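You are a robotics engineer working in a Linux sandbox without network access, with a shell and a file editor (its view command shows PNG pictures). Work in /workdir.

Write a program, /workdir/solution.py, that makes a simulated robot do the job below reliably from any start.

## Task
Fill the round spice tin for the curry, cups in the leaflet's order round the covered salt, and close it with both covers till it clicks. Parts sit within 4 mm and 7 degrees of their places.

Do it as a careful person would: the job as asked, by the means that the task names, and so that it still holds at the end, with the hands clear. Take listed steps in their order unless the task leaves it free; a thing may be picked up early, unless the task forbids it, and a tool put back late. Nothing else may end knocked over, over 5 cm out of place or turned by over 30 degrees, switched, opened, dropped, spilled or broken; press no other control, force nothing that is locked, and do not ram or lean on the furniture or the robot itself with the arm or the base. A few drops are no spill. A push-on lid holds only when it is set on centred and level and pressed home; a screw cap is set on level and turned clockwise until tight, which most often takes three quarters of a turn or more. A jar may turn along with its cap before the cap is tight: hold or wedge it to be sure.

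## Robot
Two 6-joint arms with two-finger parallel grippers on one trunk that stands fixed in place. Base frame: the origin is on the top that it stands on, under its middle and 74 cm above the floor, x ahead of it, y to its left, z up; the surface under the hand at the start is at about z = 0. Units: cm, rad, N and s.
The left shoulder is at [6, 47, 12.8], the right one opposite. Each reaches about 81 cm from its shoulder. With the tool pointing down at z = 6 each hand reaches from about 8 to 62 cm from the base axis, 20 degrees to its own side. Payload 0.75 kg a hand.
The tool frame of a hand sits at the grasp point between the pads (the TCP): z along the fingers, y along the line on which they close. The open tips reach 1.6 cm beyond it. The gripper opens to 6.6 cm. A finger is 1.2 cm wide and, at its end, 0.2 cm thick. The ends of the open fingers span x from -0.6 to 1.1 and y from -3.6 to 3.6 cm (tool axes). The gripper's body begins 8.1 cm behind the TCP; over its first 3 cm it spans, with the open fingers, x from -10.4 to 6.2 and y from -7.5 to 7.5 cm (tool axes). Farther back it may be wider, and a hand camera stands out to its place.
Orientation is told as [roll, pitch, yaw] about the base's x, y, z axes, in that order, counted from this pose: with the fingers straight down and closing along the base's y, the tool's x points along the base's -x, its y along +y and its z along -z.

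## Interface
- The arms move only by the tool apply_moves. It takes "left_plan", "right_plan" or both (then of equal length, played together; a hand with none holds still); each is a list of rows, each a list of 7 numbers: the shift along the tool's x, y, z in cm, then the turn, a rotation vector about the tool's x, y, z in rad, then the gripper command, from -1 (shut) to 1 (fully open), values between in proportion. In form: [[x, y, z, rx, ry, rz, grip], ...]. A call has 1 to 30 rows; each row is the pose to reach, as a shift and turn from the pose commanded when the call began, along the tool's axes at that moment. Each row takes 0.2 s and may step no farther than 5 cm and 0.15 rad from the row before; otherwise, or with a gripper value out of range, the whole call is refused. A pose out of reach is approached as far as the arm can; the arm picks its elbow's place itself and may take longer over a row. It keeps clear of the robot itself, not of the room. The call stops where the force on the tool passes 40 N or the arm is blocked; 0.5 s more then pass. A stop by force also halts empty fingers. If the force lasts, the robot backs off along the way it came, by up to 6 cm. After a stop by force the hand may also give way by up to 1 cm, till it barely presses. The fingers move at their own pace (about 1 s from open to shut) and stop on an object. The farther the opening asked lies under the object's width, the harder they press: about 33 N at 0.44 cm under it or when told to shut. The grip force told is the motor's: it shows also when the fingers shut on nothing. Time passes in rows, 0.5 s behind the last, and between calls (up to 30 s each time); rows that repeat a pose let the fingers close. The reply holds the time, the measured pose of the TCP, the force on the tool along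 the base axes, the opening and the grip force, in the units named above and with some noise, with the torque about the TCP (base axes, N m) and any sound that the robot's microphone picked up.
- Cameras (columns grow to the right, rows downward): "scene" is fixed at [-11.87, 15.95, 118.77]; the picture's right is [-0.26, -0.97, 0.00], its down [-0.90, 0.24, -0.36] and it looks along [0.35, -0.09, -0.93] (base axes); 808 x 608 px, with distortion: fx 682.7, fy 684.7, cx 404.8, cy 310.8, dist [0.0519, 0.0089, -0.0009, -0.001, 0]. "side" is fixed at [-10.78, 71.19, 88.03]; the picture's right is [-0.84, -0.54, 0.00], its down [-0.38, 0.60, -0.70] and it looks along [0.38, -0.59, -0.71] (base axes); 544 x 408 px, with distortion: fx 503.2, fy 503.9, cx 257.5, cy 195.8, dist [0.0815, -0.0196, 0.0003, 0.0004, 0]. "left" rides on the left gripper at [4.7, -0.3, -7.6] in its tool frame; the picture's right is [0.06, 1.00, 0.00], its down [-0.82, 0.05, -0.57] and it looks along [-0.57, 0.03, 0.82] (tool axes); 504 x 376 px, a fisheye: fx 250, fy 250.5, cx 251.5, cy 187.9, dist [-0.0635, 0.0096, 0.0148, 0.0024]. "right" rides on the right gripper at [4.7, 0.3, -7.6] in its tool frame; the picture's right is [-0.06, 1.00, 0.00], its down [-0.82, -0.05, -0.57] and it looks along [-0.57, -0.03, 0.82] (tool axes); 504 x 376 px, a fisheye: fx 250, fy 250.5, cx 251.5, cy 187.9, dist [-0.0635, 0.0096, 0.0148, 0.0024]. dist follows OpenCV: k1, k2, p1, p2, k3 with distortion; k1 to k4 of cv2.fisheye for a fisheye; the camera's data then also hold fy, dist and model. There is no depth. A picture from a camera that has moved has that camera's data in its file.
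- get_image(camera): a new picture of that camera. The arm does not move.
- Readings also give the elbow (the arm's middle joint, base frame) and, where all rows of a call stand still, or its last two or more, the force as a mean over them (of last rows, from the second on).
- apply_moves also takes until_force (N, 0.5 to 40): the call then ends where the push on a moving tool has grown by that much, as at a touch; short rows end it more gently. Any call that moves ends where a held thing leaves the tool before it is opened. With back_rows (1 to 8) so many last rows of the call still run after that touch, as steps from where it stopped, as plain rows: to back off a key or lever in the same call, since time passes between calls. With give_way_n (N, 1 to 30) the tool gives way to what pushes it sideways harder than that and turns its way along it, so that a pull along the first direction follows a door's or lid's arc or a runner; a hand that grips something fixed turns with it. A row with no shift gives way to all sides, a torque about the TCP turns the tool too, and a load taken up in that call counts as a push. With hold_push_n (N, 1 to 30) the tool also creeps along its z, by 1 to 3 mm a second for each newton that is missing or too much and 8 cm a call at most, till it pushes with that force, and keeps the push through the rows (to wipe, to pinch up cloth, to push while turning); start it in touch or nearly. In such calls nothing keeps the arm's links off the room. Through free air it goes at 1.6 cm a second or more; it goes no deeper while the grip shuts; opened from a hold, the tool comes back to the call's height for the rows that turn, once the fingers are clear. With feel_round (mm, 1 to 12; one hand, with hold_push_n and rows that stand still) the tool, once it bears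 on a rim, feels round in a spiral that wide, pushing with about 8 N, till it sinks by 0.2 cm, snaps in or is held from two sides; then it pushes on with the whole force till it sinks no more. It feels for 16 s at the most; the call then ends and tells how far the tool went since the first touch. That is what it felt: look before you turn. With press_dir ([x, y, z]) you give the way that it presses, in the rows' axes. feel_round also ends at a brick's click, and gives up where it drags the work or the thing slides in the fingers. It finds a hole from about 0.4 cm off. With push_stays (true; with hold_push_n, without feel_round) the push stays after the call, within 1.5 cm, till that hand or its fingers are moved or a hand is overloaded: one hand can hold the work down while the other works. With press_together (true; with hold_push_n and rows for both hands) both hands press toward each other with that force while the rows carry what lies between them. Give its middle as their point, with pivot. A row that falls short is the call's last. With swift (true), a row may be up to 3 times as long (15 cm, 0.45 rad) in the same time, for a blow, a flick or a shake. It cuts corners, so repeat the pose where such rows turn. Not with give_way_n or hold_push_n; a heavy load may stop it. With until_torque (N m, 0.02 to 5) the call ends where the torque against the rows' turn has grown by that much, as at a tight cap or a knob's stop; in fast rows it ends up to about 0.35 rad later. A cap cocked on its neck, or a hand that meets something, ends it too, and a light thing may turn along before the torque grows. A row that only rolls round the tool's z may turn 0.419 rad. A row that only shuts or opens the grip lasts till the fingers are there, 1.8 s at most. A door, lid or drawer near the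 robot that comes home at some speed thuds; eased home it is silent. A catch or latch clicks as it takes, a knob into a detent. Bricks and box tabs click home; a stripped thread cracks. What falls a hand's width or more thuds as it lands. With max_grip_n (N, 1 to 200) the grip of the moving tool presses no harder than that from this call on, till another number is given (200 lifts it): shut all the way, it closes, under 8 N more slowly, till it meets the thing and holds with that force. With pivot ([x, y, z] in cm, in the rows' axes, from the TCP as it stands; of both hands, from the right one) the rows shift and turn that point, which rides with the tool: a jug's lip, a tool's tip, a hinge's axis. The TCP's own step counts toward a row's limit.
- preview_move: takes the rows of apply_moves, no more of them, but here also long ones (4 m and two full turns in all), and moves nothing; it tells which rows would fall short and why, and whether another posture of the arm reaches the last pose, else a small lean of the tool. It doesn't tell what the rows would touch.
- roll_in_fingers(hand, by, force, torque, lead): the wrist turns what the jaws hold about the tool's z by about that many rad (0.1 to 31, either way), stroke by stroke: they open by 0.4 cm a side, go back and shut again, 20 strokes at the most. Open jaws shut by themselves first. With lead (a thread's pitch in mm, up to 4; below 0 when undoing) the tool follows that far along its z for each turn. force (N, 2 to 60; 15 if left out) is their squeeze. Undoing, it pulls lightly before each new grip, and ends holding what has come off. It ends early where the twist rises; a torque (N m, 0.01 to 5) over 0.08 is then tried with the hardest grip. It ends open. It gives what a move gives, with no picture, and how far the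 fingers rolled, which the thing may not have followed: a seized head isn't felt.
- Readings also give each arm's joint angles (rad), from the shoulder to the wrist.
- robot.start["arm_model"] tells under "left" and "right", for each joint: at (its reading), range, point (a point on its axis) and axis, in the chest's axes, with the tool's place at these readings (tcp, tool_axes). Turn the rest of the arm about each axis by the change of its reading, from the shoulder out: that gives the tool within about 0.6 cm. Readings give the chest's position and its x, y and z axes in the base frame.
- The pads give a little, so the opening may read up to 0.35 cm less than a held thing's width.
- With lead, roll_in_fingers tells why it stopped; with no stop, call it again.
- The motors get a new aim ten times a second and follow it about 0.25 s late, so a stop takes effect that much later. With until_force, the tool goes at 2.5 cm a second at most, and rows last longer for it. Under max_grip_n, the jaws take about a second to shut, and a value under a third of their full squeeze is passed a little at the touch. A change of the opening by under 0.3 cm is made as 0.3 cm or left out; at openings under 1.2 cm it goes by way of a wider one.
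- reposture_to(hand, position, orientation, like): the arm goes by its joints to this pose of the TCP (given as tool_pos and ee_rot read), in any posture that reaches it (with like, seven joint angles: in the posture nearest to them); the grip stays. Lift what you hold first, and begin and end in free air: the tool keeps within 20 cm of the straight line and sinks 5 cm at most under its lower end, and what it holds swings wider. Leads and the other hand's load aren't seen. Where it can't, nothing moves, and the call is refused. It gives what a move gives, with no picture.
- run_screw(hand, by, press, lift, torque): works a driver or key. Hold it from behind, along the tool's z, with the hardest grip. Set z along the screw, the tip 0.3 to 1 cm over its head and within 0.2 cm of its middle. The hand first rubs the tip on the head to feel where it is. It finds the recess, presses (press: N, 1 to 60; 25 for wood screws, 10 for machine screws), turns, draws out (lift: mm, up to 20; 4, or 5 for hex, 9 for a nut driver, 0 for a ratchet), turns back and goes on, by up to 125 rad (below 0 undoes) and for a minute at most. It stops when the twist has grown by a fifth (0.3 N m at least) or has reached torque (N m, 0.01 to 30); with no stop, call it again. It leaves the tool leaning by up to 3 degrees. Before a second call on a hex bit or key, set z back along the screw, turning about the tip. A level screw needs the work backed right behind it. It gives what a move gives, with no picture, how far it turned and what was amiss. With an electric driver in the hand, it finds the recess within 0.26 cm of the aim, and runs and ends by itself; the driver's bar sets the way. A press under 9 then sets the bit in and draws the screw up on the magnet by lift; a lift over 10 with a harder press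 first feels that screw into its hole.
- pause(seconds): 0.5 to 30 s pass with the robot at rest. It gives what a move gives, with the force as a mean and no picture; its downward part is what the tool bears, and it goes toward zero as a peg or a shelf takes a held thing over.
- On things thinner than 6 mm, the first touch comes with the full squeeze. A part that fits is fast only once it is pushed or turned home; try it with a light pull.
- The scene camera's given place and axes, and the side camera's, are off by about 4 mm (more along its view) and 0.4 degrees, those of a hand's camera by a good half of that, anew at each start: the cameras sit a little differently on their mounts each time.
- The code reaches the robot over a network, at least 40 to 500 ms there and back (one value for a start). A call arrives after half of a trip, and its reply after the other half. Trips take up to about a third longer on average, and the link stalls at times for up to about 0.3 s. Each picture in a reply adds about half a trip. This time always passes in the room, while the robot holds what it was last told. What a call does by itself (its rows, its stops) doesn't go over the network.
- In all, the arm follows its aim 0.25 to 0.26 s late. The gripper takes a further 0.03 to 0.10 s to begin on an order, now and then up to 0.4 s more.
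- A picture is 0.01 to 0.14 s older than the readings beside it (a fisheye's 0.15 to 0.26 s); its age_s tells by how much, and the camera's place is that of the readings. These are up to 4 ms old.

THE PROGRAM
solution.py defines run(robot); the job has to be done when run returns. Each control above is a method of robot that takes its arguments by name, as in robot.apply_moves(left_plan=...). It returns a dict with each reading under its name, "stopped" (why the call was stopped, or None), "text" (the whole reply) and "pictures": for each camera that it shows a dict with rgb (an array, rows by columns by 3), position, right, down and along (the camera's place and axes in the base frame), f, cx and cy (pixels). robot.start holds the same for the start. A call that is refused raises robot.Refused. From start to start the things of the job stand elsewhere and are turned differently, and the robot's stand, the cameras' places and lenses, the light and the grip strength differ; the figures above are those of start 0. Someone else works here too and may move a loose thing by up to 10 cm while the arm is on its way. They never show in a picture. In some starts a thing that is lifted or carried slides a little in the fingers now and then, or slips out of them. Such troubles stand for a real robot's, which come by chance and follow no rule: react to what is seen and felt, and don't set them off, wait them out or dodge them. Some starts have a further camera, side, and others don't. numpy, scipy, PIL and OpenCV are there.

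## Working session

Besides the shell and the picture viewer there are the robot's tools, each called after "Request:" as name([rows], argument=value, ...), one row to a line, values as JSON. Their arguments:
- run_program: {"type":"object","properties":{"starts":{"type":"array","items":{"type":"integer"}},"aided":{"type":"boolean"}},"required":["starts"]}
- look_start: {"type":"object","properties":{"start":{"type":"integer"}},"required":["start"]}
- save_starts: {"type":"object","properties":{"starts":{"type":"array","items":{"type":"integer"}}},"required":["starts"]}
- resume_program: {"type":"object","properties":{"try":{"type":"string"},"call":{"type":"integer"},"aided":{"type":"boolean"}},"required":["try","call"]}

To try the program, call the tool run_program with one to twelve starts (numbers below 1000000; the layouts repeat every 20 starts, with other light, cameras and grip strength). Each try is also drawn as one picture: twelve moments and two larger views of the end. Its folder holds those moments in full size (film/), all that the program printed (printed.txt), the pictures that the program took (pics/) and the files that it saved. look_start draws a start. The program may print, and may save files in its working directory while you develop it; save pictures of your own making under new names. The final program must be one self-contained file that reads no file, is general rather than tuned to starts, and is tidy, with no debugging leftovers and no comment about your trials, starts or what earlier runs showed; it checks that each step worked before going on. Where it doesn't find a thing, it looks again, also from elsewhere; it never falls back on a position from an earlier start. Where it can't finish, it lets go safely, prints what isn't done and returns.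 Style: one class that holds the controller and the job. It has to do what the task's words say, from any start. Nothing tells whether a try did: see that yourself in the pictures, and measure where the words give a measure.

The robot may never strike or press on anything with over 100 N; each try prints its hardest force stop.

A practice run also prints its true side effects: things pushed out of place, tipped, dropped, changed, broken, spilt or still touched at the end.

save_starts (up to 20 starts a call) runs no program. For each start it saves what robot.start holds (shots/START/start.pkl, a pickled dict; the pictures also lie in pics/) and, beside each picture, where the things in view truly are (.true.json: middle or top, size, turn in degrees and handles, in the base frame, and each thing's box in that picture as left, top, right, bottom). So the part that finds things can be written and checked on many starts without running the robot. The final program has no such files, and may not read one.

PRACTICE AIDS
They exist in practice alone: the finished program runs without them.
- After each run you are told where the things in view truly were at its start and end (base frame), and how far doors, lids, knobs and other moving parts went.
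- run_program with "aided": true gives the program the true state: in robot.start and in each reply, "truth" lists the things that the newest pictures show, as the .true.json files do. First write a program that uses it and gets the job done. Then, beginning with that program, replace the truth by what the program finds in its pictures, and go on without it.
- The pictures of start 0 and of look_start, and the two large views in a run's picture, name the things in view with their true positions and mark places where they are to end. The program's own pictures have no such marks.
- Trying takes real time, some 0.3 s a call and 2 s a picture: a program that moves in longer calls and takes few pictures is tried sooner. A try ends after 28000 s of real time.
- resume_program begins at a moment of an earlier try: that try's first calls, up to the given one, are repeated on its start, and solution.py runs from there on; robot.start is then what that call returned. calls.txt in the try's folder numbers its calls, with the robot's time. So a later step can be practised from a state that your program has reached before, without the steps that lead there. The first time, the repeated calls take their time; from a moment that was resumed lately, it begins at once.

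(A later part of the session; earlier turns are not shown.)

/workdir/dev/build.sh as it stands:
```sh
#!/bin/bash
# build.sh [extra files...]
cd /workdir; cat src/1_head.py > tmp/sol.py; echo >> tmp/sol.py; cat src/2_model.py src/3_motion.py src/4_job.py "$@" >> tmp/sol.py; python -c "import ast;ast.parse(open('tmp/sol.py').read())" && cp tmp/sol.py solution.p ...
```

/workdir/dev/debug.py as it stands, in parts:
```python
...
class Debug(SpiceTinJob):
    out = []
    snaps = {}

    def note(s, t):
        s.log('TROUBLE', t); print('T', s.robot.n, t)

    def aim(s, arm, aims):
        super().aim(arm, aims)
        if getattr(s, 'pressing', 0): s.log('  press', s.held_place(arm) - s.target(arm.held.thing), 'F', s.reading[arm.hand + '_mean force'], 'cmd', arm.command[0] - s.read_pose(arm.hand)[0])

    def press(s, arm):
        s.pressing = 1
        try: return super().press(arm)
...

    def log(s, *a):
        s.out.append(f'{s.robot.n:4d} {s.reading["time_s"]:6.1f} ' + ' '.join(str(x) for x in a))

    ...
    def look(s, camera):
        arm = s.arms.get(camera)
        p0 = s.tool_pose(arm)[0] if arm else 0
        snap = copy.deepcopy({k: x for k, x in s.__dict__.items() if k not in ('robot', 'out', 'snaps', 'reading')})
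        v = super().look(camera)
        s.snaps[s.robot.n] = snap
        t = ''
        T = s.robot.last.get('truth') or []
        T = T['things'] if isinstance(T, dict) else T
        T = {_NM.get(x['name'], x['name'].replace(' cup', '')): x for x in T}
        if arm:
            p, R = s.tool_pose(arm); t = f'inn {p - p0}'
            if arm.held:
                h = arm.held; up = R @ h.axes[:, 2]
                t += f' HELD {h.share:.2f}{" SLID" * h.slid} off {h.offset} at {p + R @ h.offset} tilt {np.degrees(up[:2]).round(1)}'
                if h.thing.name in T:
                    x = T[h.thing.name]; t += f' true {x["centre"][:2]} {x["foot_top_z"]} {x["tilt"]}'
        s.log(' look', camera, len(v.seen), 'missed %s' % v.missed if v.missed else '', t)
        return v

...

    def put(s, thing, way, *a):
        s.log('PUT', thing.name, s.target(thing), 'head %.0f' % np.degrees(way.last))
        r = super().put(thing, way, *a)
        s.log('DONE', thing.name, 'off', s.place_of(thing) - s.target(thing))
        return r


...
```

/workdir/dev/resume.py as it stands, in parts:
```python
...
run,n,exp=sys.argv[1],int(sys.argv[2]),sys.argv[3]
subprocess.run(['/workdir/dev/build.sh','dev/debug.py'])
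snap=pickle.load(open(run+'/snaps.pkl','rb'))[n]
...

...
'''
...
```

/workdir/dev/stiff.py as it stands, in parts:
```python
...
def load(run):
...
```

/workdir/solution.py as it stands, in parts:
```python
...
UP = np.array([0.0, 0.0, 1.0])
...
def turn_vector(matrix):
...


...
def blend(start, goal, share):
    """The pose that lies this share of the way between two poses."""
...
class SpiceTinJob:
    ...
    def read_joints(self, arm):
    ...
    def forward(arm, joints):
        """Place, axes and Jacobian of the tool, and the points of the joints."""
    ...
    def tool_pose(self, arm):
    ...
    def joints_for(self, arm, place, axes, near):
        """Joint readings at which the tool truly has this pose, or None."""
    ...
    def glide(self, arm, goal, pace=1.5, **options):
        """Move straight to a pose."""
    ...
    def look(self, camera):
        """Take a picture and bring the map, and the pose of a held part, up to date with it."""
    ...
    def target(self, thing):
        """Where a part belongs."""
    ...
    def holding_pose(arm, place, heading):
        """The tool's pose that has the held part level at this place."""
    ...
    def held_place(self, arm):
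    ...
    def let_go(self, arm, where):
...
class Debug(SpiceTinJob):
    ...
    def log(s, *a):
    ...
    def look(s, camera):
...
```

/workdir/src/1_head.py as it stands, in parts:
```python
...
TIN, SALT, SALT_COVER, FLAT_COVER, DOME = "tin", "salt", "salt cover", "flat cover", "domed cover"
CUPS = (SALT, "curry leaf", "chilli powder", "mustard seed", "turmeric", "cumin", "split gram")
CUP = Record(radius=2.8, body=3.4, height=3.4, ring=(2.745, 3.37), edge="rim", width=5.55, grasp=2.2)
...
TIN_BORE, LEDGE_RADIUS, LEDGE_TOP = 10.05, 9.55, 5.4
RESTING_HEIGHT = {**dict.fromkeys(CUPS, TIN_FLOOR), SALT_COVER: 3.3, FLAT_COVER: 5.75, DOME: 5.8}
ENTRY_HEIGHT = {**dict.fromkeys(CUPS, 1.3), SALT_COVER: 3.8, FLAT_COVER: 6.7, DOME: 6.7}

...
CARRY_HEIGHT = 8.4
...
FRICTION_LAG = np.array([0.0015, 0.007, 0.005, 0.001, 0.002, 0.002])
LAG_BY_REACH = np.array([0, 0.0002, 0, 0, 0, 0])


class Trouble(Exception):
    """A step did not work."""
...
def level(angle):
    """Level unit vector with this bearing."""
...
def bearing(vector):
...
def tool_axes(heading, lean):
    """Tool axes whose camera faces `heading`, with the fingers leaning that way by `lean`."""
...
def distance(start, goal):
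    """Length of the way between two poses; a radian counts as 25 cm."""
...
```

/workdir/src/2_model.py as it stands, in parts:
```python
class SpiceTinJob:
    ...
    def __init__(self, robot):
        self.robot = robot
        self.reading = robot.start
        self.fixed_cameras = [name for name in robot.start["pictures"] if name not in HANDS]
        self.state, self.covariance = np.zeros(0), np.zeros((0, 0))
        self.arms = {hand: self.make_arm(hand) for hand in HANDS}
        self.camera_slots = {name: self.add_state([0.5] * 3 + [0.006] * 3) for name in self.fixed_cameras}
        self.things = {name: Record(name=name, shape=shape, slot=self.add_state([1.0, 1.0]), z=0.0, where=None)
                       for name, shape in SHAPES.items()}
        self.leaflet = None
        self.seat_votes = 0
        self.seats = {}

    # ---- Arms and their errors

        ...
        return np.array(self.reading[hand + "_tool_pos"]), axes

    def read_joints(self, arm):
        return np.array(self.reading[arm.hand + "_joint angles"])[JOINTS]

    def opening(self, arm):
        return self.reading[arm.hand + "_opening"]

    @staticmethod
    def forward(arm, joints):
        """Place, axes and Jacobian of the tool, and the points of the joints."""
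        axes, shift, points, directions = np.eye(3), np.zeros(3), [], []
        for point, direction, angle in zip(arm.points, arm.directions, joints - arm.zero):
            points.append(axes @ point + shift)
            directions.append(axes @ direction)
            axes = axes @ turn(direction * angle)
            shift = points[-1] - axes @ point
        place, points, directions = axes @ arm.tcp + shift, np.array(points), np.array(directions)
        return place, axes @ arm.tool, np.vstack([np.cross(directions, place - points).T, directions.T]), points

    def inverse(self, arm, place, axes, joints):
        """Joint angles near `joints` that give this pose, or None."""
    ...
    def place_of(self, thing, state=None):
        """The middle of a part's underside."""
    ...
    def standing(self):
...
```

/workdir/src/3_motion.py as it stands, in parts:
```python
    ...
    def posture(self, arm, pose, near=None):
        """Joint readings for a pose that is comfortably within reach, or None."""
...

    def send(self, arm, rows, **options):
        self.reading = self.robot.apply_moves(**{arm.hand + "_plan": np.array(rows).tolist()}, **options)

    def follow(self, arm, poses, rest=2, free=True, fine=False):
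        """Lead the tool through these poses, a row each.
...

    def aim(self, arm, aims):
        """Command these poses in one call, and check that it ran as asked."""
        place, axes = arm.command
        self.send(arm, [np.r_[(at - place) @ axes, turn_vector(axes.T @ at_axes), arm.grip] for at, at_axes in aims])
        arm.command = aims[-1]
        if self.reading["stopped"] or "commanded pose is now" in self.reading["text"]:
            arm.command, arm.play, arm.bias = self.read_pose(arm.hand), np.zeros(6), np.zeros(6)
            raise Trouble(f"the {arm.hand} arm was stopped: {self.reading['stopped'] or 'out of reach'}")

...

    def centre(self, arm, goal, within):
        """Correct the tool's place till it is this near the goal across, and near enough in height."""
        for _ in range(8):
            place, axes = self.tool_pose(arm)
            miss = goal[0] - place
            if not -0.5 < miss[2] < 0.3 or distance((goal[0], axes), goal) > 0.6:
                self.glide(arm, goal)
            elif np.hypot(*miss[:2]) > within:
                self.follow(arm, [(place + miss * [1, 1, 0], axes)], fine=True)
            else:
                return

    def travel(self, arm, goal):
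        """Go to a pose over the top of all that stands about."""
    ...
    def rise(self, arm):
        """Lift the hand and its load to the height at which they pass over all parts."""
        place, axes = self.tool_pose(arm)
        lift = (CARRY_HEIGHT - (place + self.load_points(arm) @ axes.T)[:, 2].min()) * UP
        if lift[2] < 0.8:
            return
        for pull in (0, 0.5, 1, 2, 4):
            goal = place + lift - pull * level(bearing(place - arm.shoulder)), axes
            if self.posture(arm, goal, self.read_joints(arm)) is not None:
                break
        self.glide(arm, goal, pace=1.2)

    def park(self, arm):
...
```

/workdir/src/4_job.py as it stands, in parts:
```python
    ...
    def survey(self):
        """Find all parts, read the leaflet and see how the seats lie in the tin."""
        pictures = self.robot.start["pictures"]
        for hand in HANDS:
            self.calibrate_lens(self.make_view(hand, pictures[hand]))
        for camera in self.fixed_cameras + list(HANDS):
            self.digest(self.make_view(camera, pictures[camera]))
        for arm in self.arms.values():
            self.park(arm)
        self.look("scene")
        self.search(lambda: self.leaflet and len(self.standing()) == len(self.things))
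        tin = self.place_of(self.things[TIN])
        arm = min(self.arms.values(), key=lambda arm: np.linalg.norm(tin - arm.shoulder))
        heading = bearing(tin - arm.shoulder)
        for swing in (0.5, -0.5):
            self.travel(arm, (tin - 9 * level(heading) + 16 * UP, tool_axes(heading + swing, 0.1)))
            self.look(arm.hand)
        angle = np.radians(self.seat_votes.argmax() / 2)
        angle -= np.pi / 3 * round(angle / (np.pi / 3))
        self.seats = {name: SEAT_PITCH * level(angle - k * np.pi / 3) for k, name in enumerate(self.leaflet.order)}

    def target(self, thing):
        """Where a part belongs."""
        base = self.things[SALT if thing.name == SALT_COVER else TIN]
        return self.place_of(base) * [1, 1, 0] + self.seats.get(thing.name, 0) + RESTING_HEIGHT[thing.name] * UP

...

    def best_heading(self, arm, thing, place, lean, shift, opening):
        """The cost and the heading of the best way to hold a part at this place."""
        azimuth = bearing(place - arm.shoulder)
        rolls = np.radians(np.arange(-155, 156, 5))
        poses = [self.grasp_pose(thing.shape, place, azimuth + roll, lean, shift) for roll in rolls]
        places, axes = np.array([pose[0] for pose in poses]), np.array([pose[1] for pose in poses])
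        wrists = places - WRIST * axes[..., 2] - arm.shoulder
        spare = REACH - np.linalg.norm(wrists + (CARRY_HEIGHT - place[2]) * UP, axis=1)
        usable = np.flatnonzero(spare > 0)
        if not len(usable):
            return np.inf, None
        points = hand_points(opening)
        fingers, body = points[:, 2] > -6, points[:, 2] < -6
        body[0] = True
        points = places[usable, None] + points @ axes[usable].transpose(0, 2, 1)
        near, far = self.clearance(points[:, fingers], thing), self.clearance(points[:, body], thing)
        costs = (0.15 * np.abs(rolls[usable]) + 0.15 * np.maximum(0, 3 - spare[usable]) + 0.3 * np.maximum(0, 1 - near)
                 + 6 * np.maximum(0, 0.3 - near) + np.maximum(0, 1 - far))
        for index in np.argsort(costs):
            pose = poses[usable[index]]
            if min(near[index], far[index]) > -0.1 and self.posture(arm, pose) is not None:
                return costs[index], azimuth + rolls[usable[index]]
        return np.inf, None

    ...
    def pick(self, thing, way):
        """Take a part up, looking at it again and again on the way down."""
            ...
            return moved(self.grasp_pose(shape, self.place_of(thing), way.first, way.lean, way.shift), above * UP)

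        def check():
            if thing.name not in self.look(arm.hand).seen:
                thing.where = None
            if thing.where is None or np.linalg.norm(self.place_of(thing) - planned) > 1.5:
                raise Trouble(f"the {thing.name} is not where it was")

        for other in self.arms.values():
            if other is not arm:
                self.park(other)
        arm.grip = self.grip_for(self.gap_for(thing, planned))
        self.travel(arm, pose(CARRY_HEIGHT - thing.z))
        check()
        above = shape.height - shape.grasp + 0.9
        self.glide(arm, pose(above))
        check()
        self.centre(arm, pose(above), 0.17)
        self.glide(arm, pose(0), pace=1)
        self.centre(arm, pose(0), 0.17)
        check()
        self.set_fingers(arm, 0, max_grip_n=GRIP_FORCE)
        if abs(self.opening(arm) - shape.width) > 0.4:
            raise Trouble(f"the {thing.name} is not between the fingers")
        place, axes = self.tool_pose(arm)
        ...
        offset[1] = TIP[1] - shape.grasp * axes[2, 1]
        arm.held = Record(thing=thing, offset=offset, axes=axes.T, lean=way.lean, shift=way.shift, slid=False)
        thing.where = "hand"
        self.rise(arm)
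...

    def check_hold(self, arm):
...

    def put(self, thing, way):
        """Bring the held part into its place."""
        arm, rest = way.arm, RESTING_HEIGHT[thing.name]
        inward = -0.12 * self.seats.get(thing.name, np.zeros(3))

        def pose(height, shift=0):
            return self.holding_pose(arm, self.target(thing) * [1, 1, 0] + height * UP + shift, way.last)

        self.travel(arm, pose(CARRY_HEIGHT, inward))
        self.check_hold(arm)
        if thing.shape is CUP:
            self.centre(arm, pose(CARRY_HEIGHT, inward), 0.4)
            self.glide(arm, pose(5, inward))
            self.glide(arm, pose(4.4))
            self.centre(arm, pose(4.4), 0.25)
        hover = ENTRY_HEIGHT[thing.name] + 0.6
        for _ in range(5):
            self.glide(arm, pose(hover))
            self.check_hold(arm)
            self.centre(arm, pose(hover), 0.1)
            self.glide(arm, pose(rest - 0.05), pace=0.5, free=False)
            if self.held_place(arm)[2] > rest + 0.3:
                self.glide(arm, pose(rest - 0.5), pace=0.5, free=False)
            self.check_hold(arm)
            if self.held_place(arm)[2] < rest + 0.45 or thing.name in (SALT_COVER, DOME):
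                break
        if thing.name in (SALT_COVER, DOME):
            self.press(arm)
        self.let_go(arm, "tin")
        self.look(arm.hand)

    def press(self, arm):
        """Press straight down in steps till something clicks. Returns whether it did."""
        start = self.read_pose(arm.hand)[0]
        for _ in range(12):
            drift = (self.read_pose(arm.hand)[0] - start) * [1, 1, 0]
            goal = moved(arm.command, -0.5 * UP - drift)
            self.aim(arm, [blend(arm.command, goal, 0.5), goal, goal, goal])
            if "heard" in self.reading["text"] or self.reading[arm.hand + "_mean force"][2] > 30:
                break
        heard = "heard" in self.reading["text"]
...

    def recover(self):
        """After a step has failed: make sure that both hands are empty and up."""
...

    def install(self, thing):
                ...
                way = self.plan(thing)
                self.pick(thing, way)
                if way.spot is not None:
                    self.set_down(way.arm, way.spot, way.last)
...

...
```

Request:
resume_program(try="008_start8", call=199, aided=true)

```text
start 8: the program ran to its end; ended at 474 s after 111 calls; force stops 0; side effects: sp salt lid is still touched; picture: runs/009_start8/film.png
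truly, at the start (base frame, cm): round spice tin middle [31.8, 1.6, 3.3], turned 180.0 degrees; salt cup middle [20.9, -19.7, 1.7], turned -106.0 degrees; turmeric cup middle [13.6, 7.6, 1.7], turned -177.0 degrees; mustard seed cup middle [39.1, -14.7, 1.7], turned -59.0 degrees; chilli powder cup middle [22.8, 18.6, 1.7], turned -112.0 degrees; curry leaf cup middle [-3.6, 33.3, 1.7], turned -150.0 degrees; split gram cup middle [10.9, -0.6, 1.7], turned 111.0 degrees; cumin cup middle [20.3, 37.6, 1.7], turned -104.0 degrees; flat inner cover middle [39.1, 28.3, 0.9], turned -82.0 degrees; salt cover middle [20.5, -33.9, 1.0], turned 120.0 degrees; domed cover middle [39.5, -35.2, 2.1], turned -86.0 degrees; leaflet middle [62.3, 2.1, 13.3], turned -88.0 degrees
truly, at the end (base frame, cm): round spice tin middle [31.7, 1.4, 3.3], turned -180.0 degrees; salt cup middle [31.8, 1.3, 2.2], turned -106.0 degrees; turmeric cup middle [26.1, -1.7, 2.1], turned 109.0 degrees; mustard seed cup middle [31.7, -5.0, 2.1], turned -24.0 degrees; chilli powder cup middle [37.2, -1.8, 2.1], turned -100.0 degrees; curry leaf cup middle [37.1, 4.6, 2.1], turned 6.0 degrees; split gram cup middle [31.6, 7.8, 2.1], turned -7.0 degrees; cumin cup middle [26.2, 4.6, 2.1], turned -110.0 degrees; flat inner cover middle [39.1, 28.3, 0.9], turned -82.0 degrees; salt cover middle [31.9, 1.3, 4.7], turned 138.0 degrees; domed cover middle [39.5, -35.2, 2.1], turned -86.0 degrees; leaflet middle [62.3, 2.1, 13.3], turned -88.0 degrees
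```

```bash
cd /workdir; grep -E "RESULT|TEXT|Trace|Error" runs/009_start8/log.txt | cut -c1-330; sed -n 1,45p runs/009_start8/log.txt | cut -c1-200
```

```text
 210  345.9 RESULT [0. 0. 0.] before [-0.13  0.04  1.09] TRUE rel [-0.1  0.1] z [4.4, 6.3] tilt 0 cup [31.6, 1.4] | touch [0.03 0.06 0.43] | bear [0.03 0.14 0.16] TRUE rel [-0.1  0. ] z [3.4, 5.3] tilt 0 cup [31.7, 1.5] [-0.49, -0.92, 4.14]
 220  358.8 RESULT [0.05 0.09 0.  ] before [ 0.   -0.04  0.85] TRUE rel [ 0.  -0.1] z [4.2, 6.1] tilt 0 cup [31.6, 1.5] | touch [-0.07  0.11  0.4 ] | bear [0.06 0.17 0.12] TRUE rel [0.  0.1] z [3.4, 5.3] tilt 0 cup [31.6, 1.5] [2.66, 3.3, 7.5]
 230  371.6 RESULT [-0.09  0.05  0.  ] before [-0.04  0.05  0.79] TRUE rel [-0.1  0. ] z [4.1, 6.0] tilt 0 cup [31.6, 1.5] | touch [-0.03  0.01  0.08] | bear [-0.05 -0.02  0.1 ] TRUE rel [-0.1  0. ] z [3.4, 5.3] tilt 0 cup [31.6, 1.4] [-1.91, -5.3, 4.78]
 240  384.3 RESULT [-0.05 -0.09  0.  ] before [-0.1  -0.13  0.79] TRUE rel [-0.1 -0.1] z [4.1, 6.0] tilt 0 cup [31.6, 1.4] | touch [ 0.03 -0.1   0.25] | bear [ 0.04 -0.06  0.11] TRUE rel [ 0.  -0.1] z [3.4, 5.3] tilt 0 cup [31.6, 1.4] [1.09, 3.3, 8.3]
 250  397.2 RESULT [ 0.09 -0.05  0.  ] before [0.14 0.16 1.08] TRUE rel [0.1 0.1] z [4.4, 6.4] tilt 1 cup [31.6, 1.4] | touch [ 0.06 -0.07  0.16] | bear [ 0.09 -0.03  0.07] TRUE rel [ 0.  -0.1] z [3.4, 5.3] tilt 0 cup [31.7, 1.4] [-1.86, -2.87, 5.0]
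 260  410.0 RESULT [0.09 0.18 0.  ] before [0.14 0.13 0.71] TRUE rel [0.  0.1] z [4.0, 5.9] tilt 0 cup [31.7, 1.4] | touch [0.05 0.19 0.41] | bear [0.02 0.16 0.1 ] TRUE rel [-0.1  0. ] z [3.4, 5.4] tilt 1 cup [31.7, 1.5] [-0.94, -3.26, 3.54]
 270  422.7 RESULT [-0.18  0.09  0.  ] before [-0.17  0.1   0.8 ] TRUE rel [-0.2  0. ] z [4.1, 6.1] tilt 1 cup [31.6, 1.5] | touch [-0.08  0.28  0.43] | bear [-0.07  0.29  0.38] TRUE rel [-0.1  0.1] z [3.6, 5.8] tilt 2 cup [31.6, 1.5] [-1.25, -2.37, 6.24]
 280  435.5 RESULT [-0.09 -0.18  0.  ] before [ 0.07 -0.04  0.77] TRUE rel [ 0.  -0.2] z [4.0, 6.1] tilt 1 cup [31.6, 1.5] | touch [-0.07 -0.01  0.26] | bear [-0.06 -0.03  0.26] TRUE rel [-0.1 -0.1] z [3.4, 5.8] tilt 5 cup [31.6, 1.4] [6.53, 10.36, 8.81]
 290  448.3 RESULT [ 0.18 -0.09  0.  ] before [ 0.15 -0.21  0.73] TRUE rel [ 0.1 -0.2] z [3.8, 6.3] tilt 5 cup [31.6, 1.4] | touch [ 0.14 -0.12  0.38] | bear [ 0.11 -0.03  0.07] TRUE rel [ 0.  -0.1] z [3.4, 5.4] tilt 1 cup [31.7, 1.4] [1.98, 3.79, 5.32]
 300  461.0 RESULT [0.14 0.26 0.  ] before [0.16 0.25 0.71] TRUE rel [0.1 0.2] z [4.1, 6.0] tilt 0 cup [31.7, 1.4] | touch [0.2  0.3  0.55] | bear [0.17 0.29 0.19] TRUE rel [0.1 0.1] z [3.2, 6.0] tilt 7 cup [31.7, 1.5] [1.79, 1.84, 9.35]
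 310  473.8 RESULT [ 0.26 -0.14  0.  ] before [ 0.16 -0.16  0.78] TRUE rel [ 0.1 -0.2] z [3.8, 6.5] tilt 7 cup [31.7, 1.4] | touch [ 0.3 -0.1  0.4] | bear [ 0.27 -0.04  0.31] TRUE rel [0.1 0. ] z [3.3, 6.0] tilt 7 cup [31.8, 1.3] [0.17, 2.97, 6.88]
 200  333.3  look right 7  inn [ 0.    0.04 -0.01] HELD 0.92 off [ 0.34 -0.07  2.43] at [31.62  1.57  7.77] tilt [0.1 0.9] true [31.5, 1.6] [7.7, 9.7] 1
 201  335.3   move r 3 by [ 0.18 -0.15 -1.17] err [-0.08  0.15 -0.14] [-0.4 -0.1  0. ] F [ 6. 11.  1.] op 1.26 b [ -4 -15  11   8  -9  -7]
 202  336.9   move r 3 by [ 0.08 -0.15 -0.86] err [ 0.07 -0.07 -0.17] [-0.1  0.3  0.1] F [ 6. 12. -0.] op 1.26 b [ -1 -17  10   4  -9  -1]
 203  336.9  look right 7  inn [0.02 0.01 0.03] HELD 0.89 off [ 0.33 -0.06  2.44] at [31.88  1.41  5.44] tilt [0.3 0.1] true [31.7, 1.4] [5.4, 7.3] 0
 204  338.8   move r 3 by [-0.09  0.04 -0.54] err [0.05 0.06 0.07] [0.3 0.  0.2] F [ 6. 10.  1.] op 1.26 b [  1 -16  10   0  -6   4]
 205  340.5   move r 3 by [-0.05 -0.06 -0.57] err [ 0.03 -0.16 -0.21] [ 0.1 -0.1 -0.4] F [2. 3. 1.] op 1.26 b [  2 -11  -6   2   7  -1]
 206  342.1   move r 3 by [-0.03  0.16 -0.14] err [-0.14  0.04  0.35] [-0.  -0.1  0. ] F [ -5. -10.  -1.] op 1.26 b [-2 -7 -3  4  0 -4]
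 207  342.1  look right 5  inn [ 0.   -0.02  0.01] HELD 0.93 off [ 0.31 -0.06  2.45] at [31.67  1.49  4.39] tilt [-0.1  0. ] true [31.5, 1.5] [4.4, 6.3] 0
 208  344.2   move r 4 by [ 0.13 -0.04 -0.79] err [0.03 0.06 0.13] [ 0.1 -0.   0.2] F [-0. -1.  3.] op 1.26 b [-2 -7 -3  4  0 -4]
 210  345.9  look right 5  inn [-0.03  0.01  0.01] HELD 0.99 off [ 0.29 -0.06  2.46] at [31.82  1.59  3.46] tilt [-0.  -0.1] true [31.6, 1.5] [3.4, 5.3] 0
 210  345.9 RESULT [0. 0. 0.] before [-0.13  0.04  1.09] TRUE rel [-0.1  0.1] z [4.4, 6.3] tilt 0 cup [31.6, 1.4] | touch [0.03 0.06 0.43] | bear [0.03 0.14 0.16] TRUE rel [-0.1  0. ] z [3.4, 5.3] til
 211  348.2   move r 5 by [ 0.02 -0.05  3.14] err [-0.01 -0.   -0.53] [-0.6  0.3  0.3] F [-1. -1. -4.] op 1.26 b [ -1 -20   3   3  -5   1]
 212  349.8   move r 3 by [ 0.01  0.   -0.47] err [0.12 0.2  0.18] [ 0.3 -0.1  0.1] F [ 7. 12.  0.] op 1.26 b [ -1 -24  16   3  -8   3]
 213  349.8  look right 7  inn [ 0.04 -0.01 -0.01] HELD 0.78 off [ 0.3  -0.06  2.48] at [32.01  1.72  5.75] tilt [-0.2 -0.3] true [31.8, 1.7] [5.7, 7.7] 0
 214  351.8   move r 3 by [-0.16 -0.16 -0.85] err [-0.05 -0.01  0.14] [ 0.  -0.1 -0. ] F [ 4.  7. -1.] op 1.26 b [ -3 -20  14   5  -8   0]
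 215  353.4   move r 3 by [ 0.05  0.01 -0.64] err [-0.01 -0.1   0.05] [ 0.3 -0.1  0. ] F [2. 4. 2.] op 1.26 b [ -2 -11  -1   5   3   1]
 216  355.1   move r 3 by [ 0.01  0.1  -0.4 ] err [-0.02 -0.16  0.1 ] [-0.1 -0.   0. ] F [ -6. -10.  -1.] op 1.26 b [-1 -5 -8  6  3  2]
 217  355.1  look right 6  inn [-0.03  0.01  0.  ] HELD 1.00 off [ 0.29 -0.06  2.49] at [31.8   1.42  4.15] tilt [-0.   0.1] true [31.6, 1.4] [4.2, 6.1] 0
 218  357.2   move r 4 by [ 0.04  0.13 -0.55] err [-0.1   0.02  0.1 ] [-0.   0.4 -0.1] F [-2. -5.  1.] op 1.26 b [-1 -5 -8  6  3  2]
 220  358.8  look right 5  inn [0.   0.01 0.02] HELD 1.00 off [ 0.27 -0.05  2.5 ] at [31.86  1.63  3.42] tilt [ 0.1 -0. ] true [31.6, 1.6] [3.4, 5.3] 0
 220  358.8 RESULT [0.05 0.09 0.  ] before [ 0.   -0.04  0.85] TRUE rel [ 0.  -0.1] z [4.2, 6.1] tilt 0 cup [31.6, 1.5] | touch [-0.07  0.11  0.4 ] | bear [0.06 0.17 0.12] TRUE rel [0.  0.1] z [3.4, 5
 221  361.1   move r 5 by [-0.16 -0.12  3.18] err [-0.06  0.05 -0.4 ] [-0.3  0.3 -0.2] F [-0. -1. -4.] op 1.26 b [ -2 -14  -5   4   2  -3]
 222  362.8   move r 3 by [ 0.06 -0.05 -0.6 ] err [0.03 0.03 0.22] [ 0.3 -0.  -0.2] F [ 6. 12.  1.] op 1.26 b [ -1 -10  -4   2   3  -4]
 223  362.8  look right 7  inn [ 0.02 -0.03 -0.02] HELD 0.77 off [ 0.29 -0.05  2.51] at [31.75  1.51  5.78] tilt [ 0.  -0.3] true [31.5, 1.5] [5.8, 7.8] 0
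 224  364.7   move r 3 by [-0.04  0.02 -0.88] err [0.05 0.04 0.49] [ 0.4 -0.4  0.3] F [1. 2. 3.] op 1.26 b [-1 -2 -4  4  4  1]
 225  366.4   move r 3 by [-0.05 -0.04 -0.99] err [-0.02 -0.02 -0.1 ] [-0.3  0.1 -0.2] F [1. 2. 3.] op 1.26 b [-2 -5  0  5 -1 -4]
 226  368.0   move r 3 by [ 0.02  0.02 -0.25] err [ 0.06 -0.01  0.02] [-0.1 -0.   0.3] F [1. 2. 2.] op 1.26 b [-1 -7  3  6 -5  2]
 227  368.0  look right 5  inn [-0.02  0.01  0.02] HELD 1.00 off [ 0.28 -0.05  2.51] at [31.75  1.53  4.09] tilt [-0.   0.1] true [31.5, 1.5] [4.1, 6.0] 0
 228  369.9   move r 3 by [-0.05 -0.   -0.49] err [ 0.06 -0.05 -0.21] [0.3 0.1 0. ] F [4. 5. 7.] op 1.26 b [-1 -7  3  6 -5  2]
 230  371.6  look right 5  inn [-0.02  0.01  0.01] HELD 0.99 off [ 0.27 -0.05  2.52] at [31.74  1.47  3.4 ] tilt [ 0.1 -0.2] true [31.5, 1.4] [3.4, 5.3] 0
 230  371.6 RESULT [-0.09  0.05  0.  ] before [-0.04  0.05  0.79] TRUE rel [-0.1  0. ] z [4.1, 6.0] tilt 0 cup [31.6, 1.5] | touch [-0.03  0.01  0.08] | bear [-0.05 -0.02  0.1 ] TRUE rel [-0.1  0. ] z
 231  373.9   move r 5 by [ 0.   -0.06  3.2 ] err [-0.16 -0.12 -0.67] [-0.3  0.3  0. ] F [-0. -1. -4.] op 1.26 b [ -1  -9 -15   3   9   3]
 232  375.5   move r 3 by [ 0.16  0.12 -0.33] err [0.08 0.03 0.38] [ 0.3 -0.1 -0.2] F [3. 6. 1.] op 1.26 b [ 0 -5 -9  3  4  1]
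 233  375.5  look right 7  inn [ 0.04 -0.01 -0.02] HELD 0.72 off [ 0.29 -0.05  2.52] at [31.86  1.41  5.95] tilt [-0.1 -0.2] true [31.7, 1.3] [6.0, 7.9] 1
 234  377.4   move r 3 by [-0.11 -0.02 -1.05] err [0.07 0.11 0.31] [ 0.3 -0.3 -0.1] F [1. 0. 2.] op 1.26 b [-1 -2 -5  5  5 -2]
 235  379.1   move r 3 by [-0.07 -0.11 -0.81] err [0.06 0.06 0.09] [-0.  -0.1 -0.2] F [1. 2. 3.] op 1.26 b [-1 -5  3  7 -1 -6]
 236  380.7   move r 3 by [-0.06 -0.06 -0.44] err [-0.05 -0.05  0.02] [-0.2  0.1  0.4] F [1. 3. 3.] op 1.26 b [-1 -6  5  6 -6  2]
 237  380.7  look right 5  inn [-0.01  0.    0.01] HELD 1.00 off [ 0.27 -0.05  2.52] at [31.69  1.34  4.09] tilt [0.1 0.2] true [31.5, 1.3] [4.1, 6.0] 0
 238  382.6   move r 3 by [ 0.05  0.03 -0.48] err [ 0.08 -0.02 -0.05] [ 0.1  0.1 -0.1] F [1. 2. 3.] op 1.26 b [-1 -6  5  6 -6  2]
 240  384.3  look right 6  inn [ 0.01  0.   -0.01] HELD 1.00 off [ 0.27 -0.05  2.53] at [31.84  1.41  3.41] tilt [ 0.1 -0.3] true [31.6, 1.3] [3.4, 5.3] 0
 240  384.3 RESULT [-0.05 -0.09  0.  ] before [-0.1  -0.13  0.79] TRUE rel [-0.1 -0.1] z [4.1, 6.0] tilt 0 cup [31.6, 1.4] | touch [ 0.03 -0.1   0.25] | bear [ 0.04 -0.06  0.11] TRUE rel [ 0.  -0.1] z
 241  386.6   move r 5 by [0.04 0.03 3.19] err [-0.05 -0.12 -0.72] [-0.6  0.4 -0. ] F [-0. -1. -4.] op 1.26 b [ -1 -15  -1   5  -4   2]
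 242  388.2   move r 3 by [ 0.05  0.12 -0.28] err [0.15 0.12 0.12] [ 0.2 -0.2  0.1] F [ 7. 12.  0.] op 1.26 b [  0 -18   8   7  -5   3]
 243  388.2  look right 7  inn [ 0.01 -0.   -0.01] HELD 0.82 off [ 0.28 -0.06  2.54] at [32.04  1.54  5.71] tilt [-0.2 -0.2] true [31.8, 1.5] [5.8, 7.7] 0
 244  390.2   move r 3 by [-0.14 -0.12 -0.81] err [-0.04 -0.09 -0.09] [ 0.   0.1 -0.4] F [ 4.  7. -1.] op 1.26 b [  1 -15  -1   6  -1  -2]
```

```bash
cd /workdir
python - <<'E'
import pickle
s,c=pickle.load(open('/workdir/runs/008_start8/rec.pkl','rb'))
print(c[264][2]['text']); print([k for k in c[264][2]])
s,c=pickle.load(open('/workdir/runs/008_start2/rec.pkl','rb'))
print(c[87][2]['text']); print(c[250][2]['text'])
E
cat > dev/x_salt2.py <<'E'

COMPLIANCE = np.array([0.006, 0.0033, 0.003, 0.012, 0.012, 0.02]) / 100
def bear(job, arm, pose, force, rows=3):
    joints = job.joints_for(arm, *pose, job.read_joints(arm))
    push = COMPLIANCE * (job.forward(arm, joints)[2][2] * -force)
    aim = job.forward(arm, joints + arm.bias + arm.play + push)[:2]
    job.aim(arm, [blend(arm.command, aim, (k + 1) / rows) for k in range(rows)] + [aim] * 2)

def truth(job):
    T = {x['name']: x for x in job.robot.last['truth']}
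    c, s = T['salt cover'], T['salt cup']
    return 'TRUE rel %s z %s tilt %s cup %s tin %s' % (np.array(c['centre'][:2]) - s['centre'][:2], c['foot_top_z'], c['tilt'], s['centre'][:2], T['round spice tin']['centre'][:2])

def experiment(job):
    arm = job.arms['right']; thing = arm.held.thing; head = np.radians(62)
    job.look('right')
    def pose(h): return job.holding_pose(arm, job.target(thing) * [1, 1, 0] + h * UP, head)
    for h in (5.9, 4.5):
        job.glide(arm, pose(h)); job.look('right')
    job.glide(arm, pose(3.35), pace=0.5, free=False)
    start = job.tool_pose(arm)
    for force in (3, 8, 13, 18, 23, 28, 33, 20, 10, 0):
        now = job.tool_pose(arm)
        bear(job, arm, (np.r_[start[0][:2], now[0][2]], start[1]), force)
        job.look('right'); now = job.tool_pose(arm)
        job.log('RESULT', force, job.held_place(arm) - job.target(thing), np.degrees(turn_vector(now[1] @ start[1].T)), truth(job), job.reading['right_mean force'], 'heard' in job.reading['text'])
    job.let_go(arm, 'tin'); job.look('right'); job.log('RESULT', truth(job))
E
python dev/resume.py runs/008_start8 200 dev/x_salt2.py
```

```text
time_s: 431.4
left_tool_pos: [28.98, 51.52, 22.3]
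left_ee_rot: [-0.038, -0.014, -0.305]
left_contact_force: [2.5, 0.4, -0.9]
left_mean force: [1.58, 0.26, -0.14]
left_ft_torque: [0.07, -0.05, 0.02]
left_opening: 3.4
left_grasp_force: 0.0
left_joint angles: [-0.227, -0.408, 0.0, 1.993, 0.038, 1.564, -0.534]
left_elbow: [-0.29, 45.51, 42.69]
right_tool_pos: [31.73, 1.31, 9.5]
right_ee_rot: [0.042, -0.124, 1.011]
right_contact_force: [4.6, 7.7, 23.7]
right_mean force: [4.38, 8.05, 22.75]
right_ft_torque: [-0.5, 0.0, -0.04]
right_opening: 2.89
right_grasp_force: 17.1
right_joint angles: [1.068, 0.632, 0.0, 1.079, 0.037, 1.306, 0.047]
right_elbow: [16.81, -27.29, 33.49]
right joints allow a turn about the tool's z of: [2.967, -2.967]
chest position: [-0.01, -0.0, 12.79]
chest axes: [[1.0, 0.0, 0.0002], [0.0, 1.0, 0.0], [-0.0002, 0.0, 1.0]]
heard: snap
['stopped', 'text', 'time_s', 'left_tool_pos', 'left_ee_rot', 'left_contact_force', 'left_mean force', 'left_ft_torque', 'left_opening', 'left_grasp_force', 'left_joint angles', 'left_elbow', 'right_tool_pos', 'right_ee_rot', 'right_contact_force', 'right_mean force', 'right_ft_torque', 'right_opening', 'right_grasp_force', 'right_joint angles', 'right_elbow', "right joints allow a turn about the tool's z of", 'chest position', 'chest axes', 'heard', 'truth', 'pictures']
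time_s: 161.2
left_tool_pos: [28.79, 52.52, 21.97]
left_ee_rot: [0.049, 0.026, -0.311]
left_contact_force: [-1.8, 0.0, -0.5]
left_ft_torque: [0.0, -0.07, 0.0]
left_opening: 6.06
left_grasp_force: 0.0
left_joint angles: [-0.19, -0.414, 0.0, 2.009, -0.056, 1.545, -0.499]
left_elbow: [-0.5, 45.79, 42.7]
right_tool_pos: [11.88, -11.36, 12.19]
right_ee_rot: [0.004, 0.068, 1.363]
right_contact_force: [-0.7, 1.4, 1.2]
right_ft_torque: [-0.12, 0.05, 0.02]
right_opening: 0.61
right_grasp_force: 0.1
right_joint angles: [1.403, 0.108, 0.0, 1.798, 0.007, 1.306, 0.038]
right_elbow: [7.49, -38.0, 42.0]
right joints allow a turn about the tool's z of: [2.967, -2.967]
chest position: [0.0, -0.0, 12.81]
chest axes: [[1.0, 0.0, 0.0], [0.0, 1.0, 0.0], [0.0, 0.0, 1.0]]
stopped in row 10 (right hand): the held thing left the tool; the commanded pose is now the measured one
time_s: 441.9
left_tool_pos: [28.89, 52.63, 21.89]
left_ee_rot: [0.049, 0.035, -0.307]
left_contact_force: [-1.1, 0.2, -1.7]
left_ft_torque: [-0.02, -0.07, 0.02]
left_opening: 3.38
left_grasp_force: 0.2
left_joint angles: [-0.19, -0.403, 0.0, 2.004, -0.059, 1.548, -0.499]
left_elbow: [-0.18, 45.81, 42.69]
right_tool_pos: [39.47, -43.08, 10.42]
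right_ee_rot: [-0.005, -0.014, 0.087]
right_contact_force: [0.7, 0.5, 0.7]
right_ft_torque: [-0.04, 0.1, 0.0]
right_opening: 0.0
right_grasp_force: 6.4
right_joint angles: [0.12, 0.005, 0.0, 1.991, -0.007, 1.133, 0.035]
right_elbow: [12.11, -46.29, 42.77]
right joints allow a turn about the tool's z of: [2.967, -2.967]
chest position: [0.0, -0.0, 12.81]
chest axes: [[1.0, 0.0, 0.0], [0.0, 1.0, 0.0], [0.0, 0.0, 1.0]]
stopped in row 8 (right hand): the held thing left the tool; the commanded pose is now the measured one
resume at call 199
```

Request:
resume_program(try="008_start8", call=199, aided=true)

```text
start 8: the program ran to its end; ended at 363 s after 29 calls; force stops 0; side effects: none; picture: runs/010_start8/film.png
truly, at the start (base frame, cm): round spice tin middle [31.8, 1.6, 3.3], turned 180.0 degrees; salt cup middle [20.9, -19.7, 1.7], turned -106.0 degrees; turmeric cup middle [13.6, 7.6, 1.7], turned -177.0 degrees; mustard seed cup middle [39.1, -14.7, 1.7], turned -59.0 degrees; chilli powder cup middle [22.8, 18.6, 1.7], turned -112.0 degrees; curry leaf cup middle [-3.6, 33.3, 1.7], turned -150.0 degrees; split gram cup middle [10.9, -0.6, 1.7], turned 111.0 degrees; cumin cup middle [20.3, 37.6, 1.7], turned -104.0 degrees; flat inner cover middle [39.1, 28.3, 0.9], turned -82.0 degrees; salt cover middle [20.5, -33.9, 1.0], turned 120.0 degrees; domed cover middle [39.5, -35.2, 2.1], turned -86.0 degrees; leaflet middle [62.3, 2.1, 13.3], turned -88.0 degrees
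truly, at the end (base frame, cm): round spice tin middle [31.7, 1.4, 3.3], turned -180.0 degrees; salt cup middle [31.6, 1.4, 2.1], turned -103.0 degrees; turmeric cup middle [26.1, -1.7, 2.1], turned 109.0 degrees; mustard seed cup middle [31.7, -5.0, 2.1], turned -24.0 degrees; chilli powder cup middle [37.2, -1.7, 2.1], turned -100.0 degrees; curry leaf cup middle [37.1, 4.6, 2.1], turned 6.0 degrees; split gram cup middle [31.6, 7.8, 2.1], turned -7.0 degrees; cumin cup middle [26.2, 4.6, 2.1], turned -110.0 degrees; flat inner cover middle [39.1, 28.3, 0.9], turned -82.0 degrees; salt cover middle [31.6, 1.4, 4.3], turned 140.0 degrees; domed cover middle [39.5, -35.2, 2.1], turned -86.0 degrees; leaflet middle [62.3, 2.1, 13.3], turned -88.0 degrees
```

```bash
cd /workdir; d=$(ls -d runs/* | tail -1); echo $d; grep -E "RESULT|TEXT|Trace|Error|move" $d/log.txt | cut -c1-230
```

```text
runs/010_start8
 201  335.5   move r 4 by [ 0.18 -0.15 -1.87] err [-0.07  0.12 -0.09] [-0.1 -0.   0.1] F [ 6. 10.  1.] op 1.26 b [ -3 -11   5   5  -5  -4]
 203  337.5   move r 3 by [ 0.06 -0.12 -1.32] err [ 0.12 -0.06  0.14] [0.3 0.  0.3] F [1. 2. 1.] op 1.26 b [ 1 -7  2  1 -2  6]
 205  339.8   move r 5 by [-0.13  0.01 -1.3 ] err [ 0.07 -0.01  0.11] [-0.  -0.  -0.2] F [-0. -1.  6.] op 1.26 b [ 1 -7  2  1 -2  6]
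 207  341.5 RESULT 3 [0.09 0.06 0.14] [ 0.15 -0.1  -0.  ] TRUE rel [0.  0.1] z [3.4, 5.3] tilt 0 cup [31.7, 1.4] tin [31.7, 1.5] [2.98, 5.24, 11.58] False
 209  343.4 RESULT 8 [0.07 0.03 0.12] [ 0.06 -0.18 -0.36] TRUE rel [-0.1  0. ] z [3.4, 5.3] tilt 0 cup [31.7, 1.4] tin [31.7, 1.5] [-0.53, -1.27, 9.88] False
 211  345.4 RESULT 13 [0.07 0.01 0.03] [ 0.08 -0.13 -0.39] TRUE rel [-0.1  0. ] z [3.4, 5.3] tilt 0 cup [31.7, 1.4] tin [31.7, 1.5] [-0.22, -1.0, 13.56] False
 212  347.3    TEXT {} ['heard: snap'] None
 213  347.3 RESULT 18 [ 0.09  0.06 -0.06] [-0.01 -0.28 -0.46] TRUE rel [0. 0.] z [3.3, 5.2] tilt 0 cup [31.7, 1.4] tin [31.7, 1.5] [4.07, 5.9, 20.9] True
 215  349.3 RESULT 23 [ 0.09  0.05 -0.06] [-0.04 -0.34 -0.46] TRUE rel [0. 0.] z [3.3, 5.2] tilt 0 cup [31.6, 1.4] tin [31.7, 1.5] [0.99, 1.74, 23.6] False
 217  351.2 RESULT 28 [ 0.09  0.03 -0.04] [-0.05 -0.34 -0.46] TRUE rel [0. 0.] z [3.3, 5.2] tilt 0 cup [31.6, 1.4] tin [31.7, 1.4] [-2.24, -3.36, 24.37] False
 219  353.2 RESULT 33 [ 0.08  0.   -0.04] [-0.16 -0.29 -0.41] TRUE rel [0. 0.] z [3.3, 5.2] tilt 0 cup [31.6, 1.4] tin [31.7, 1.4] [3.02, 4.9, 35.06] False
 221  355.1 RESULT 20 [ 0.08  0.   -0.03] [-0.16 -0.29 -0.41] TRUE rel [0. 0.] z [3.3, 5.2] tilt 0 cup [31.6, 1.4] tin [31.7, 1.4] [1.31, 2.22, 23.7] False
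 223  357.1 RESULT 10 [ 0.08 -0.01 -0.01] [-0.17 -0.29 -0.41] TRUE rel [0. 0.] z [3.3, 5.2] tilt 0 cup [31.6, 1.4] tin [31.7, 1.4] [-2.49, -4.43, 13.2] False
 225  359.0 RESULT 0 [0.07 0.01 0.01] [-0.11 -0.2  -0.4 ] TRUE rel [0. 0.] z [3.3, 5.2] tilt 0 cup [31.6, 1.4] tin [31.7, 1.4] [-2.72, -5.09, 4.24] False
 227  363.0   move r 6 by [0.   0.   4.32] err [-0.11 -0.08 -0.58] [-0.7  0.3 -0.3] F [-0. -1. -4.] op 2.89 b [ -1 -15  -1   4  -3  -1]
 228  363.0 RESULT TRUE rel [0. 0.] z [3.3, 5.2] tilt 0 cup [31.6, 1.4] tin [31.7, 1.4]
```

```bash
cd /workdir; python - <<'E'
import re
def sub(path, old, new, cnt=1):
    s=open(path).read()
    assert s.count(old)>=1, (path, old)
    open(path,'w').write(s.replace(old,new) if cnt==0 else s.replace(old,new,cnt))
H,M,O,J=['src/1_head.py','src/2_model.py','src/3_motion.py','src/4_job.py']
sub(H,'SALT_COVER: 3.3, FLAT_COVER: 5.75, DOME: 5.8}','SALT_COVER: 3.3, FLAT_COVER: 5.4, DOME: 5.6}')
sub(H,'FLAT_COVER: 6.7, DOME: 6.7}','FLAT_COVER: 6.6, DOME: 6.6}\nSET_ON_BELOW = {**dict.fromkeys(CUPS, 0.85), SALT_COVER: 3.6, FLAT_COVER: 5.9, DOME: 6.3}')
sub(H,'LAG_BY_REACH = np.array([0, 0.0002, 0, 0, 0, 0])','LAG_BY_REACH = np.array([0, 0.0002, 0, 0, 0, 0])\nCOMPLIANCE = np.array([6, 3.3, 3, 12, 12, 20]) * 1e-5')
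sub(M,'        self.seats = {}\n','        self.seats = {}\n        self.clicks = 0\n')
sub(O,'''**options)

    def follow''','''**options)
        self.clicks += any(sound in str(self.reading.get("heard")) for sound in ("snap", "click"))

    def follow''')
sub(O,'''    def centre(self''','''    def bear_down(self, arm, pose, force):
        """Stay at a pose and push straight down: each joint is aimed off by what it gives under that force."""
        joints = self.joints_for(arm, *pose, self.read_joints(arm))
        give = COMPLIANCE * force * self.forward(arm, joints)[2][2]
        aim = self.forward(arm, joints + arm.bias + arm.play - give)[:2]
        self.aim(arm, [blend(arm.command, aim, share) for share in (0.25, 0.5, 0.75, 1, 1, 1)])

    def centre(self''')
sub(O,'''        lift = (CARRY_HEIGHT - (place''','''        top = max([CARRY_HEIGHT] + [thing.z + thing.shape.height + 1.8 for thing in self.standing()])
        lift = (top - (place''')
s=open(J).read()
a=s.index('        tin = self.place_of(self.things[TIN])\n        arm = min(self.arms'); b=s.index('        angle = np.radians(self.seat_votes')
s=s[:a]+'''        tin = self.place_of(self.things[TIN])
        self.inspect(min(self.arms.values(), key=lambda arm: np.linalg.norm(tin - arm.shoulder)))
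'''+s[b:]
s=s.replace('''    def target(self, thing):''','''    def inspect(self, arm):
        """Look into the tin from two sides with this hand. Returns the names that were seen."""
        self.make_room(arm)
        tin, seen = self.place_of(self.things[TIN]), set()
        heading = bearing(tin - arm.shoulder)
        for swing in (0.5, -0.5):
            for back in (9, 12, 15, 18, 21):
                goal = tin - back * level(heading) + 16 * UP, tool_axes(heading + swing, 0.1)
                if self.posture(arm, goal) is not None:
                    break
            self.travel(arm, goal)
            seen |= self.look(arm.hand).seen
        return seen

    def make_room(self, arm):
        for other in self.arms.values():
            if other is not arm:
                self.park(other)

    def target(self, thing):''')
s=s.replace('''        for other in self.arms.values():
            if other is not arm:
                self.park(other)
        arm.grip''','''        self.make_room(arm)
        arm.grip''')
s=s.replace("wrists + (CARRY_HEIGHT - place[2]) * UP","wrists + (self.hover_height(thing, place) - place[2]) * UP")
s=s.replace('''    def best_heading(''','''    @staticmethod
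    def hover_height(thing, place):
        """The height from which a part is let down on this place."""
        return max(CARRY_HEIGHT, ENTRY_HEIGHT[thing.name] + 3.5) if place[2] > 0 else CARRY_HEIGHT

    def best_heading(''')
a=s.index('    def put(self'); b=s.index('    def recover(self')
s=s[:a]+'''    def put(self, thing, way):
        """Bring the held part into its place. The arm is most exact in long, straight steps downward."""
        arm, entry, rest = way.arm, ENTRY_HEIGHT[thing.name], RESTING_HEIGHT[thing.name]
        aside = np.zeros(3)

        def pose(height):
            inward = -0.05 * self.seats.get(thing.name, 0) * (height > 4)
            return self.holding_pose(arm, self.target(thing) * [1, 1, 0] + height * UP + inward + aside, way.last)

        def miss():
            return np.hypot(*(self.tool_pose(arm)[0] - pose(self.held_place(arm)[2])[0])[:2])

        self.travel(arm, pose(self.hover_height(thing, self.target(thing))))
        self.check_hold(arm)
        if thing.shape is CUP:
            self.glide(arm, pose(6.7))
            self.centre(arm, pose(6.7), 0.3)
        for attempt in range(8):
            for above in (3.5, 2.1, 0.7):
                if distance(self.tool_pose(arm), pose(entry + above)) > 0.8:
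                    self.glide(arm, pose(entry + above))
                    self.check_hold(arm)
            if miss() > (0.14 if thing.name == SALT_COVER else 0.2) + 0.02 * attempt:
                continue
            self.glide(arm, pose(rest + 0.05), pace=0.5, free=False)
            self.bear_down(arm, pose(min(self.held_place(arm)[2], rest + 0.3) - 0.15), 2)
            self.check_hold(arm)
            if self.held_place(arm)[2] < SET_ON_BELOW[thing.name]:
                break
            aside = 0.06 * min(attempt, 4) * level(2.4 * attempt)
        else:
            raise Trouble(f"the {thing.name} does not go in")
        if thing.name in (SALT_COVER, DOME):
            self.press(arm)
        self.let_go(arm, "tin")
        self.look(arm.hand)

    def press(self, arm):
        """Press the held cover straight down, ever harder, till it clicks."""
        (place, axes), force = self.tool_pose(arm), 3
        while self.clicks == arm.held.clicks and force < 42 and self.reading[arm.hand + "_mean force"][2] < 33:
            force += 4
            place[2] = self.tool_pose(arm)[0][2]
            self.bear_down(arm, (place, axes), force)
        self.bear_down(arm, self.tool_pose(arm), 0)
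        if self.clicks == arm.held.clicks:
            raise Trouble(f"the {arm.held.thing.name} does not click")

'''+s[b:]
s=s.replace("lean=way.lean, shift=way.shift, slid=False)","lean=way.lean, shift=way.shift, slid=False,\n                          clicks=self.clicks)")
s=s.replace('''                self.pick(thing, way)
                if way.spot''','''                if thing.name in (FLAT_COVER, DOME) and way.spot is None:
                    self.inspect(way.arm)
                self.pick(thing, way)
                if way.spot''')
open(J,'w').write(s)
D='dev/debug.py'
s=open(D).read()
a=s.index('    def aim(s'); b=s.index('    def log(s')
s=s[:a]+'''    def bear_down(s, arm, pose, force):
        super().bear_down(arm, pose, force)
        s.log('  bear', force, s.held_place(arm) - s.target(arm.held.thing), 'F', s.reading[arm.hand + '_mean force'])

'''+s[b:]
s=s.replace("        s.log(' look', camera,","""        for k, x in T.items():
            old = s.truth.get(k)
            if old and k in s.things and s.things[k].where != 'hand' and k not in s.washeld and (np.linalg.norm(np.array(x['centre']) - old['centre']) > 0.6 or abs(x['tilt'] - old['tilt']) > 3): s.log('MOVED', k, old['centre'], x['centre'], x['tilt'], old['yaw'], x['yaw'])
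            if k in s.washeld and s.things[k].where != 'hand': s.log('   RELEASED', k, x['centre'], x['foot_top_z'], 'tilt', x['tilt'], 'tin', s.truth[TIN]['centre'] if TIN in s.truth else ''); s.washeld.discard(k)
            s.truth[k] = x
        s.washeld |= {k for k, x in s.things.items() if x.where == 'hand'}
        s.log(' look', camera,""")
s=s.replace("    snaps = {}\n","    snaps = {}\n    truth = {}\n    washeld = set()\n")
s=s.replace("    def put(s,","    def rise(s, arm):\n        if arm.held: s.washeld.add(arm.held.thing.name)\n        return super().rise(arm)\n\n    def put(s,")
s=s.replace("print('T', s.robot.n, t)","print('T', s.robot.n, str(t)[:70])")
open(D,'w').write(s)
E
dev/build.sh dev/debug.py; python - <<'E'
import pickle
s,c=pickle.load(open('/workdir/runs/008_start8/rec.pkl','rb'))
print(repr(c[264][2]['heard']))
E
python dev/replay.py runs/008_start8; tail -3 tmp/replay.txt
```

```text
'snap'
diverged at 26 get_image apply_moves
  23   44.7   move r 4 by [-0.12 -0.17  1.54] err [-0.06 -0.01 -2.78] [-0.2  0.2 -0.3] F [ 7. 12.  0.] op 5.51 b [ -1 -36 -40   3  40  -5]
  24   46.4   move r 4 by [0.06 0.01 2.78] err [-0.08 -0.13 -2.51] [-0.4  0.1  0.1] F [-0. -0. -5.] op 5.51 b [ -1 -40 -40   6  40  -4]
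  25   48.2   move r 4 by [0.08 0.13 2.51] err [ 0.06  0.08 -4.31] [ 0.6 -0.2  0.1] F [-0. -0.  2.] op 5.51 b [  0 -40 -40   3  40  -1]
```

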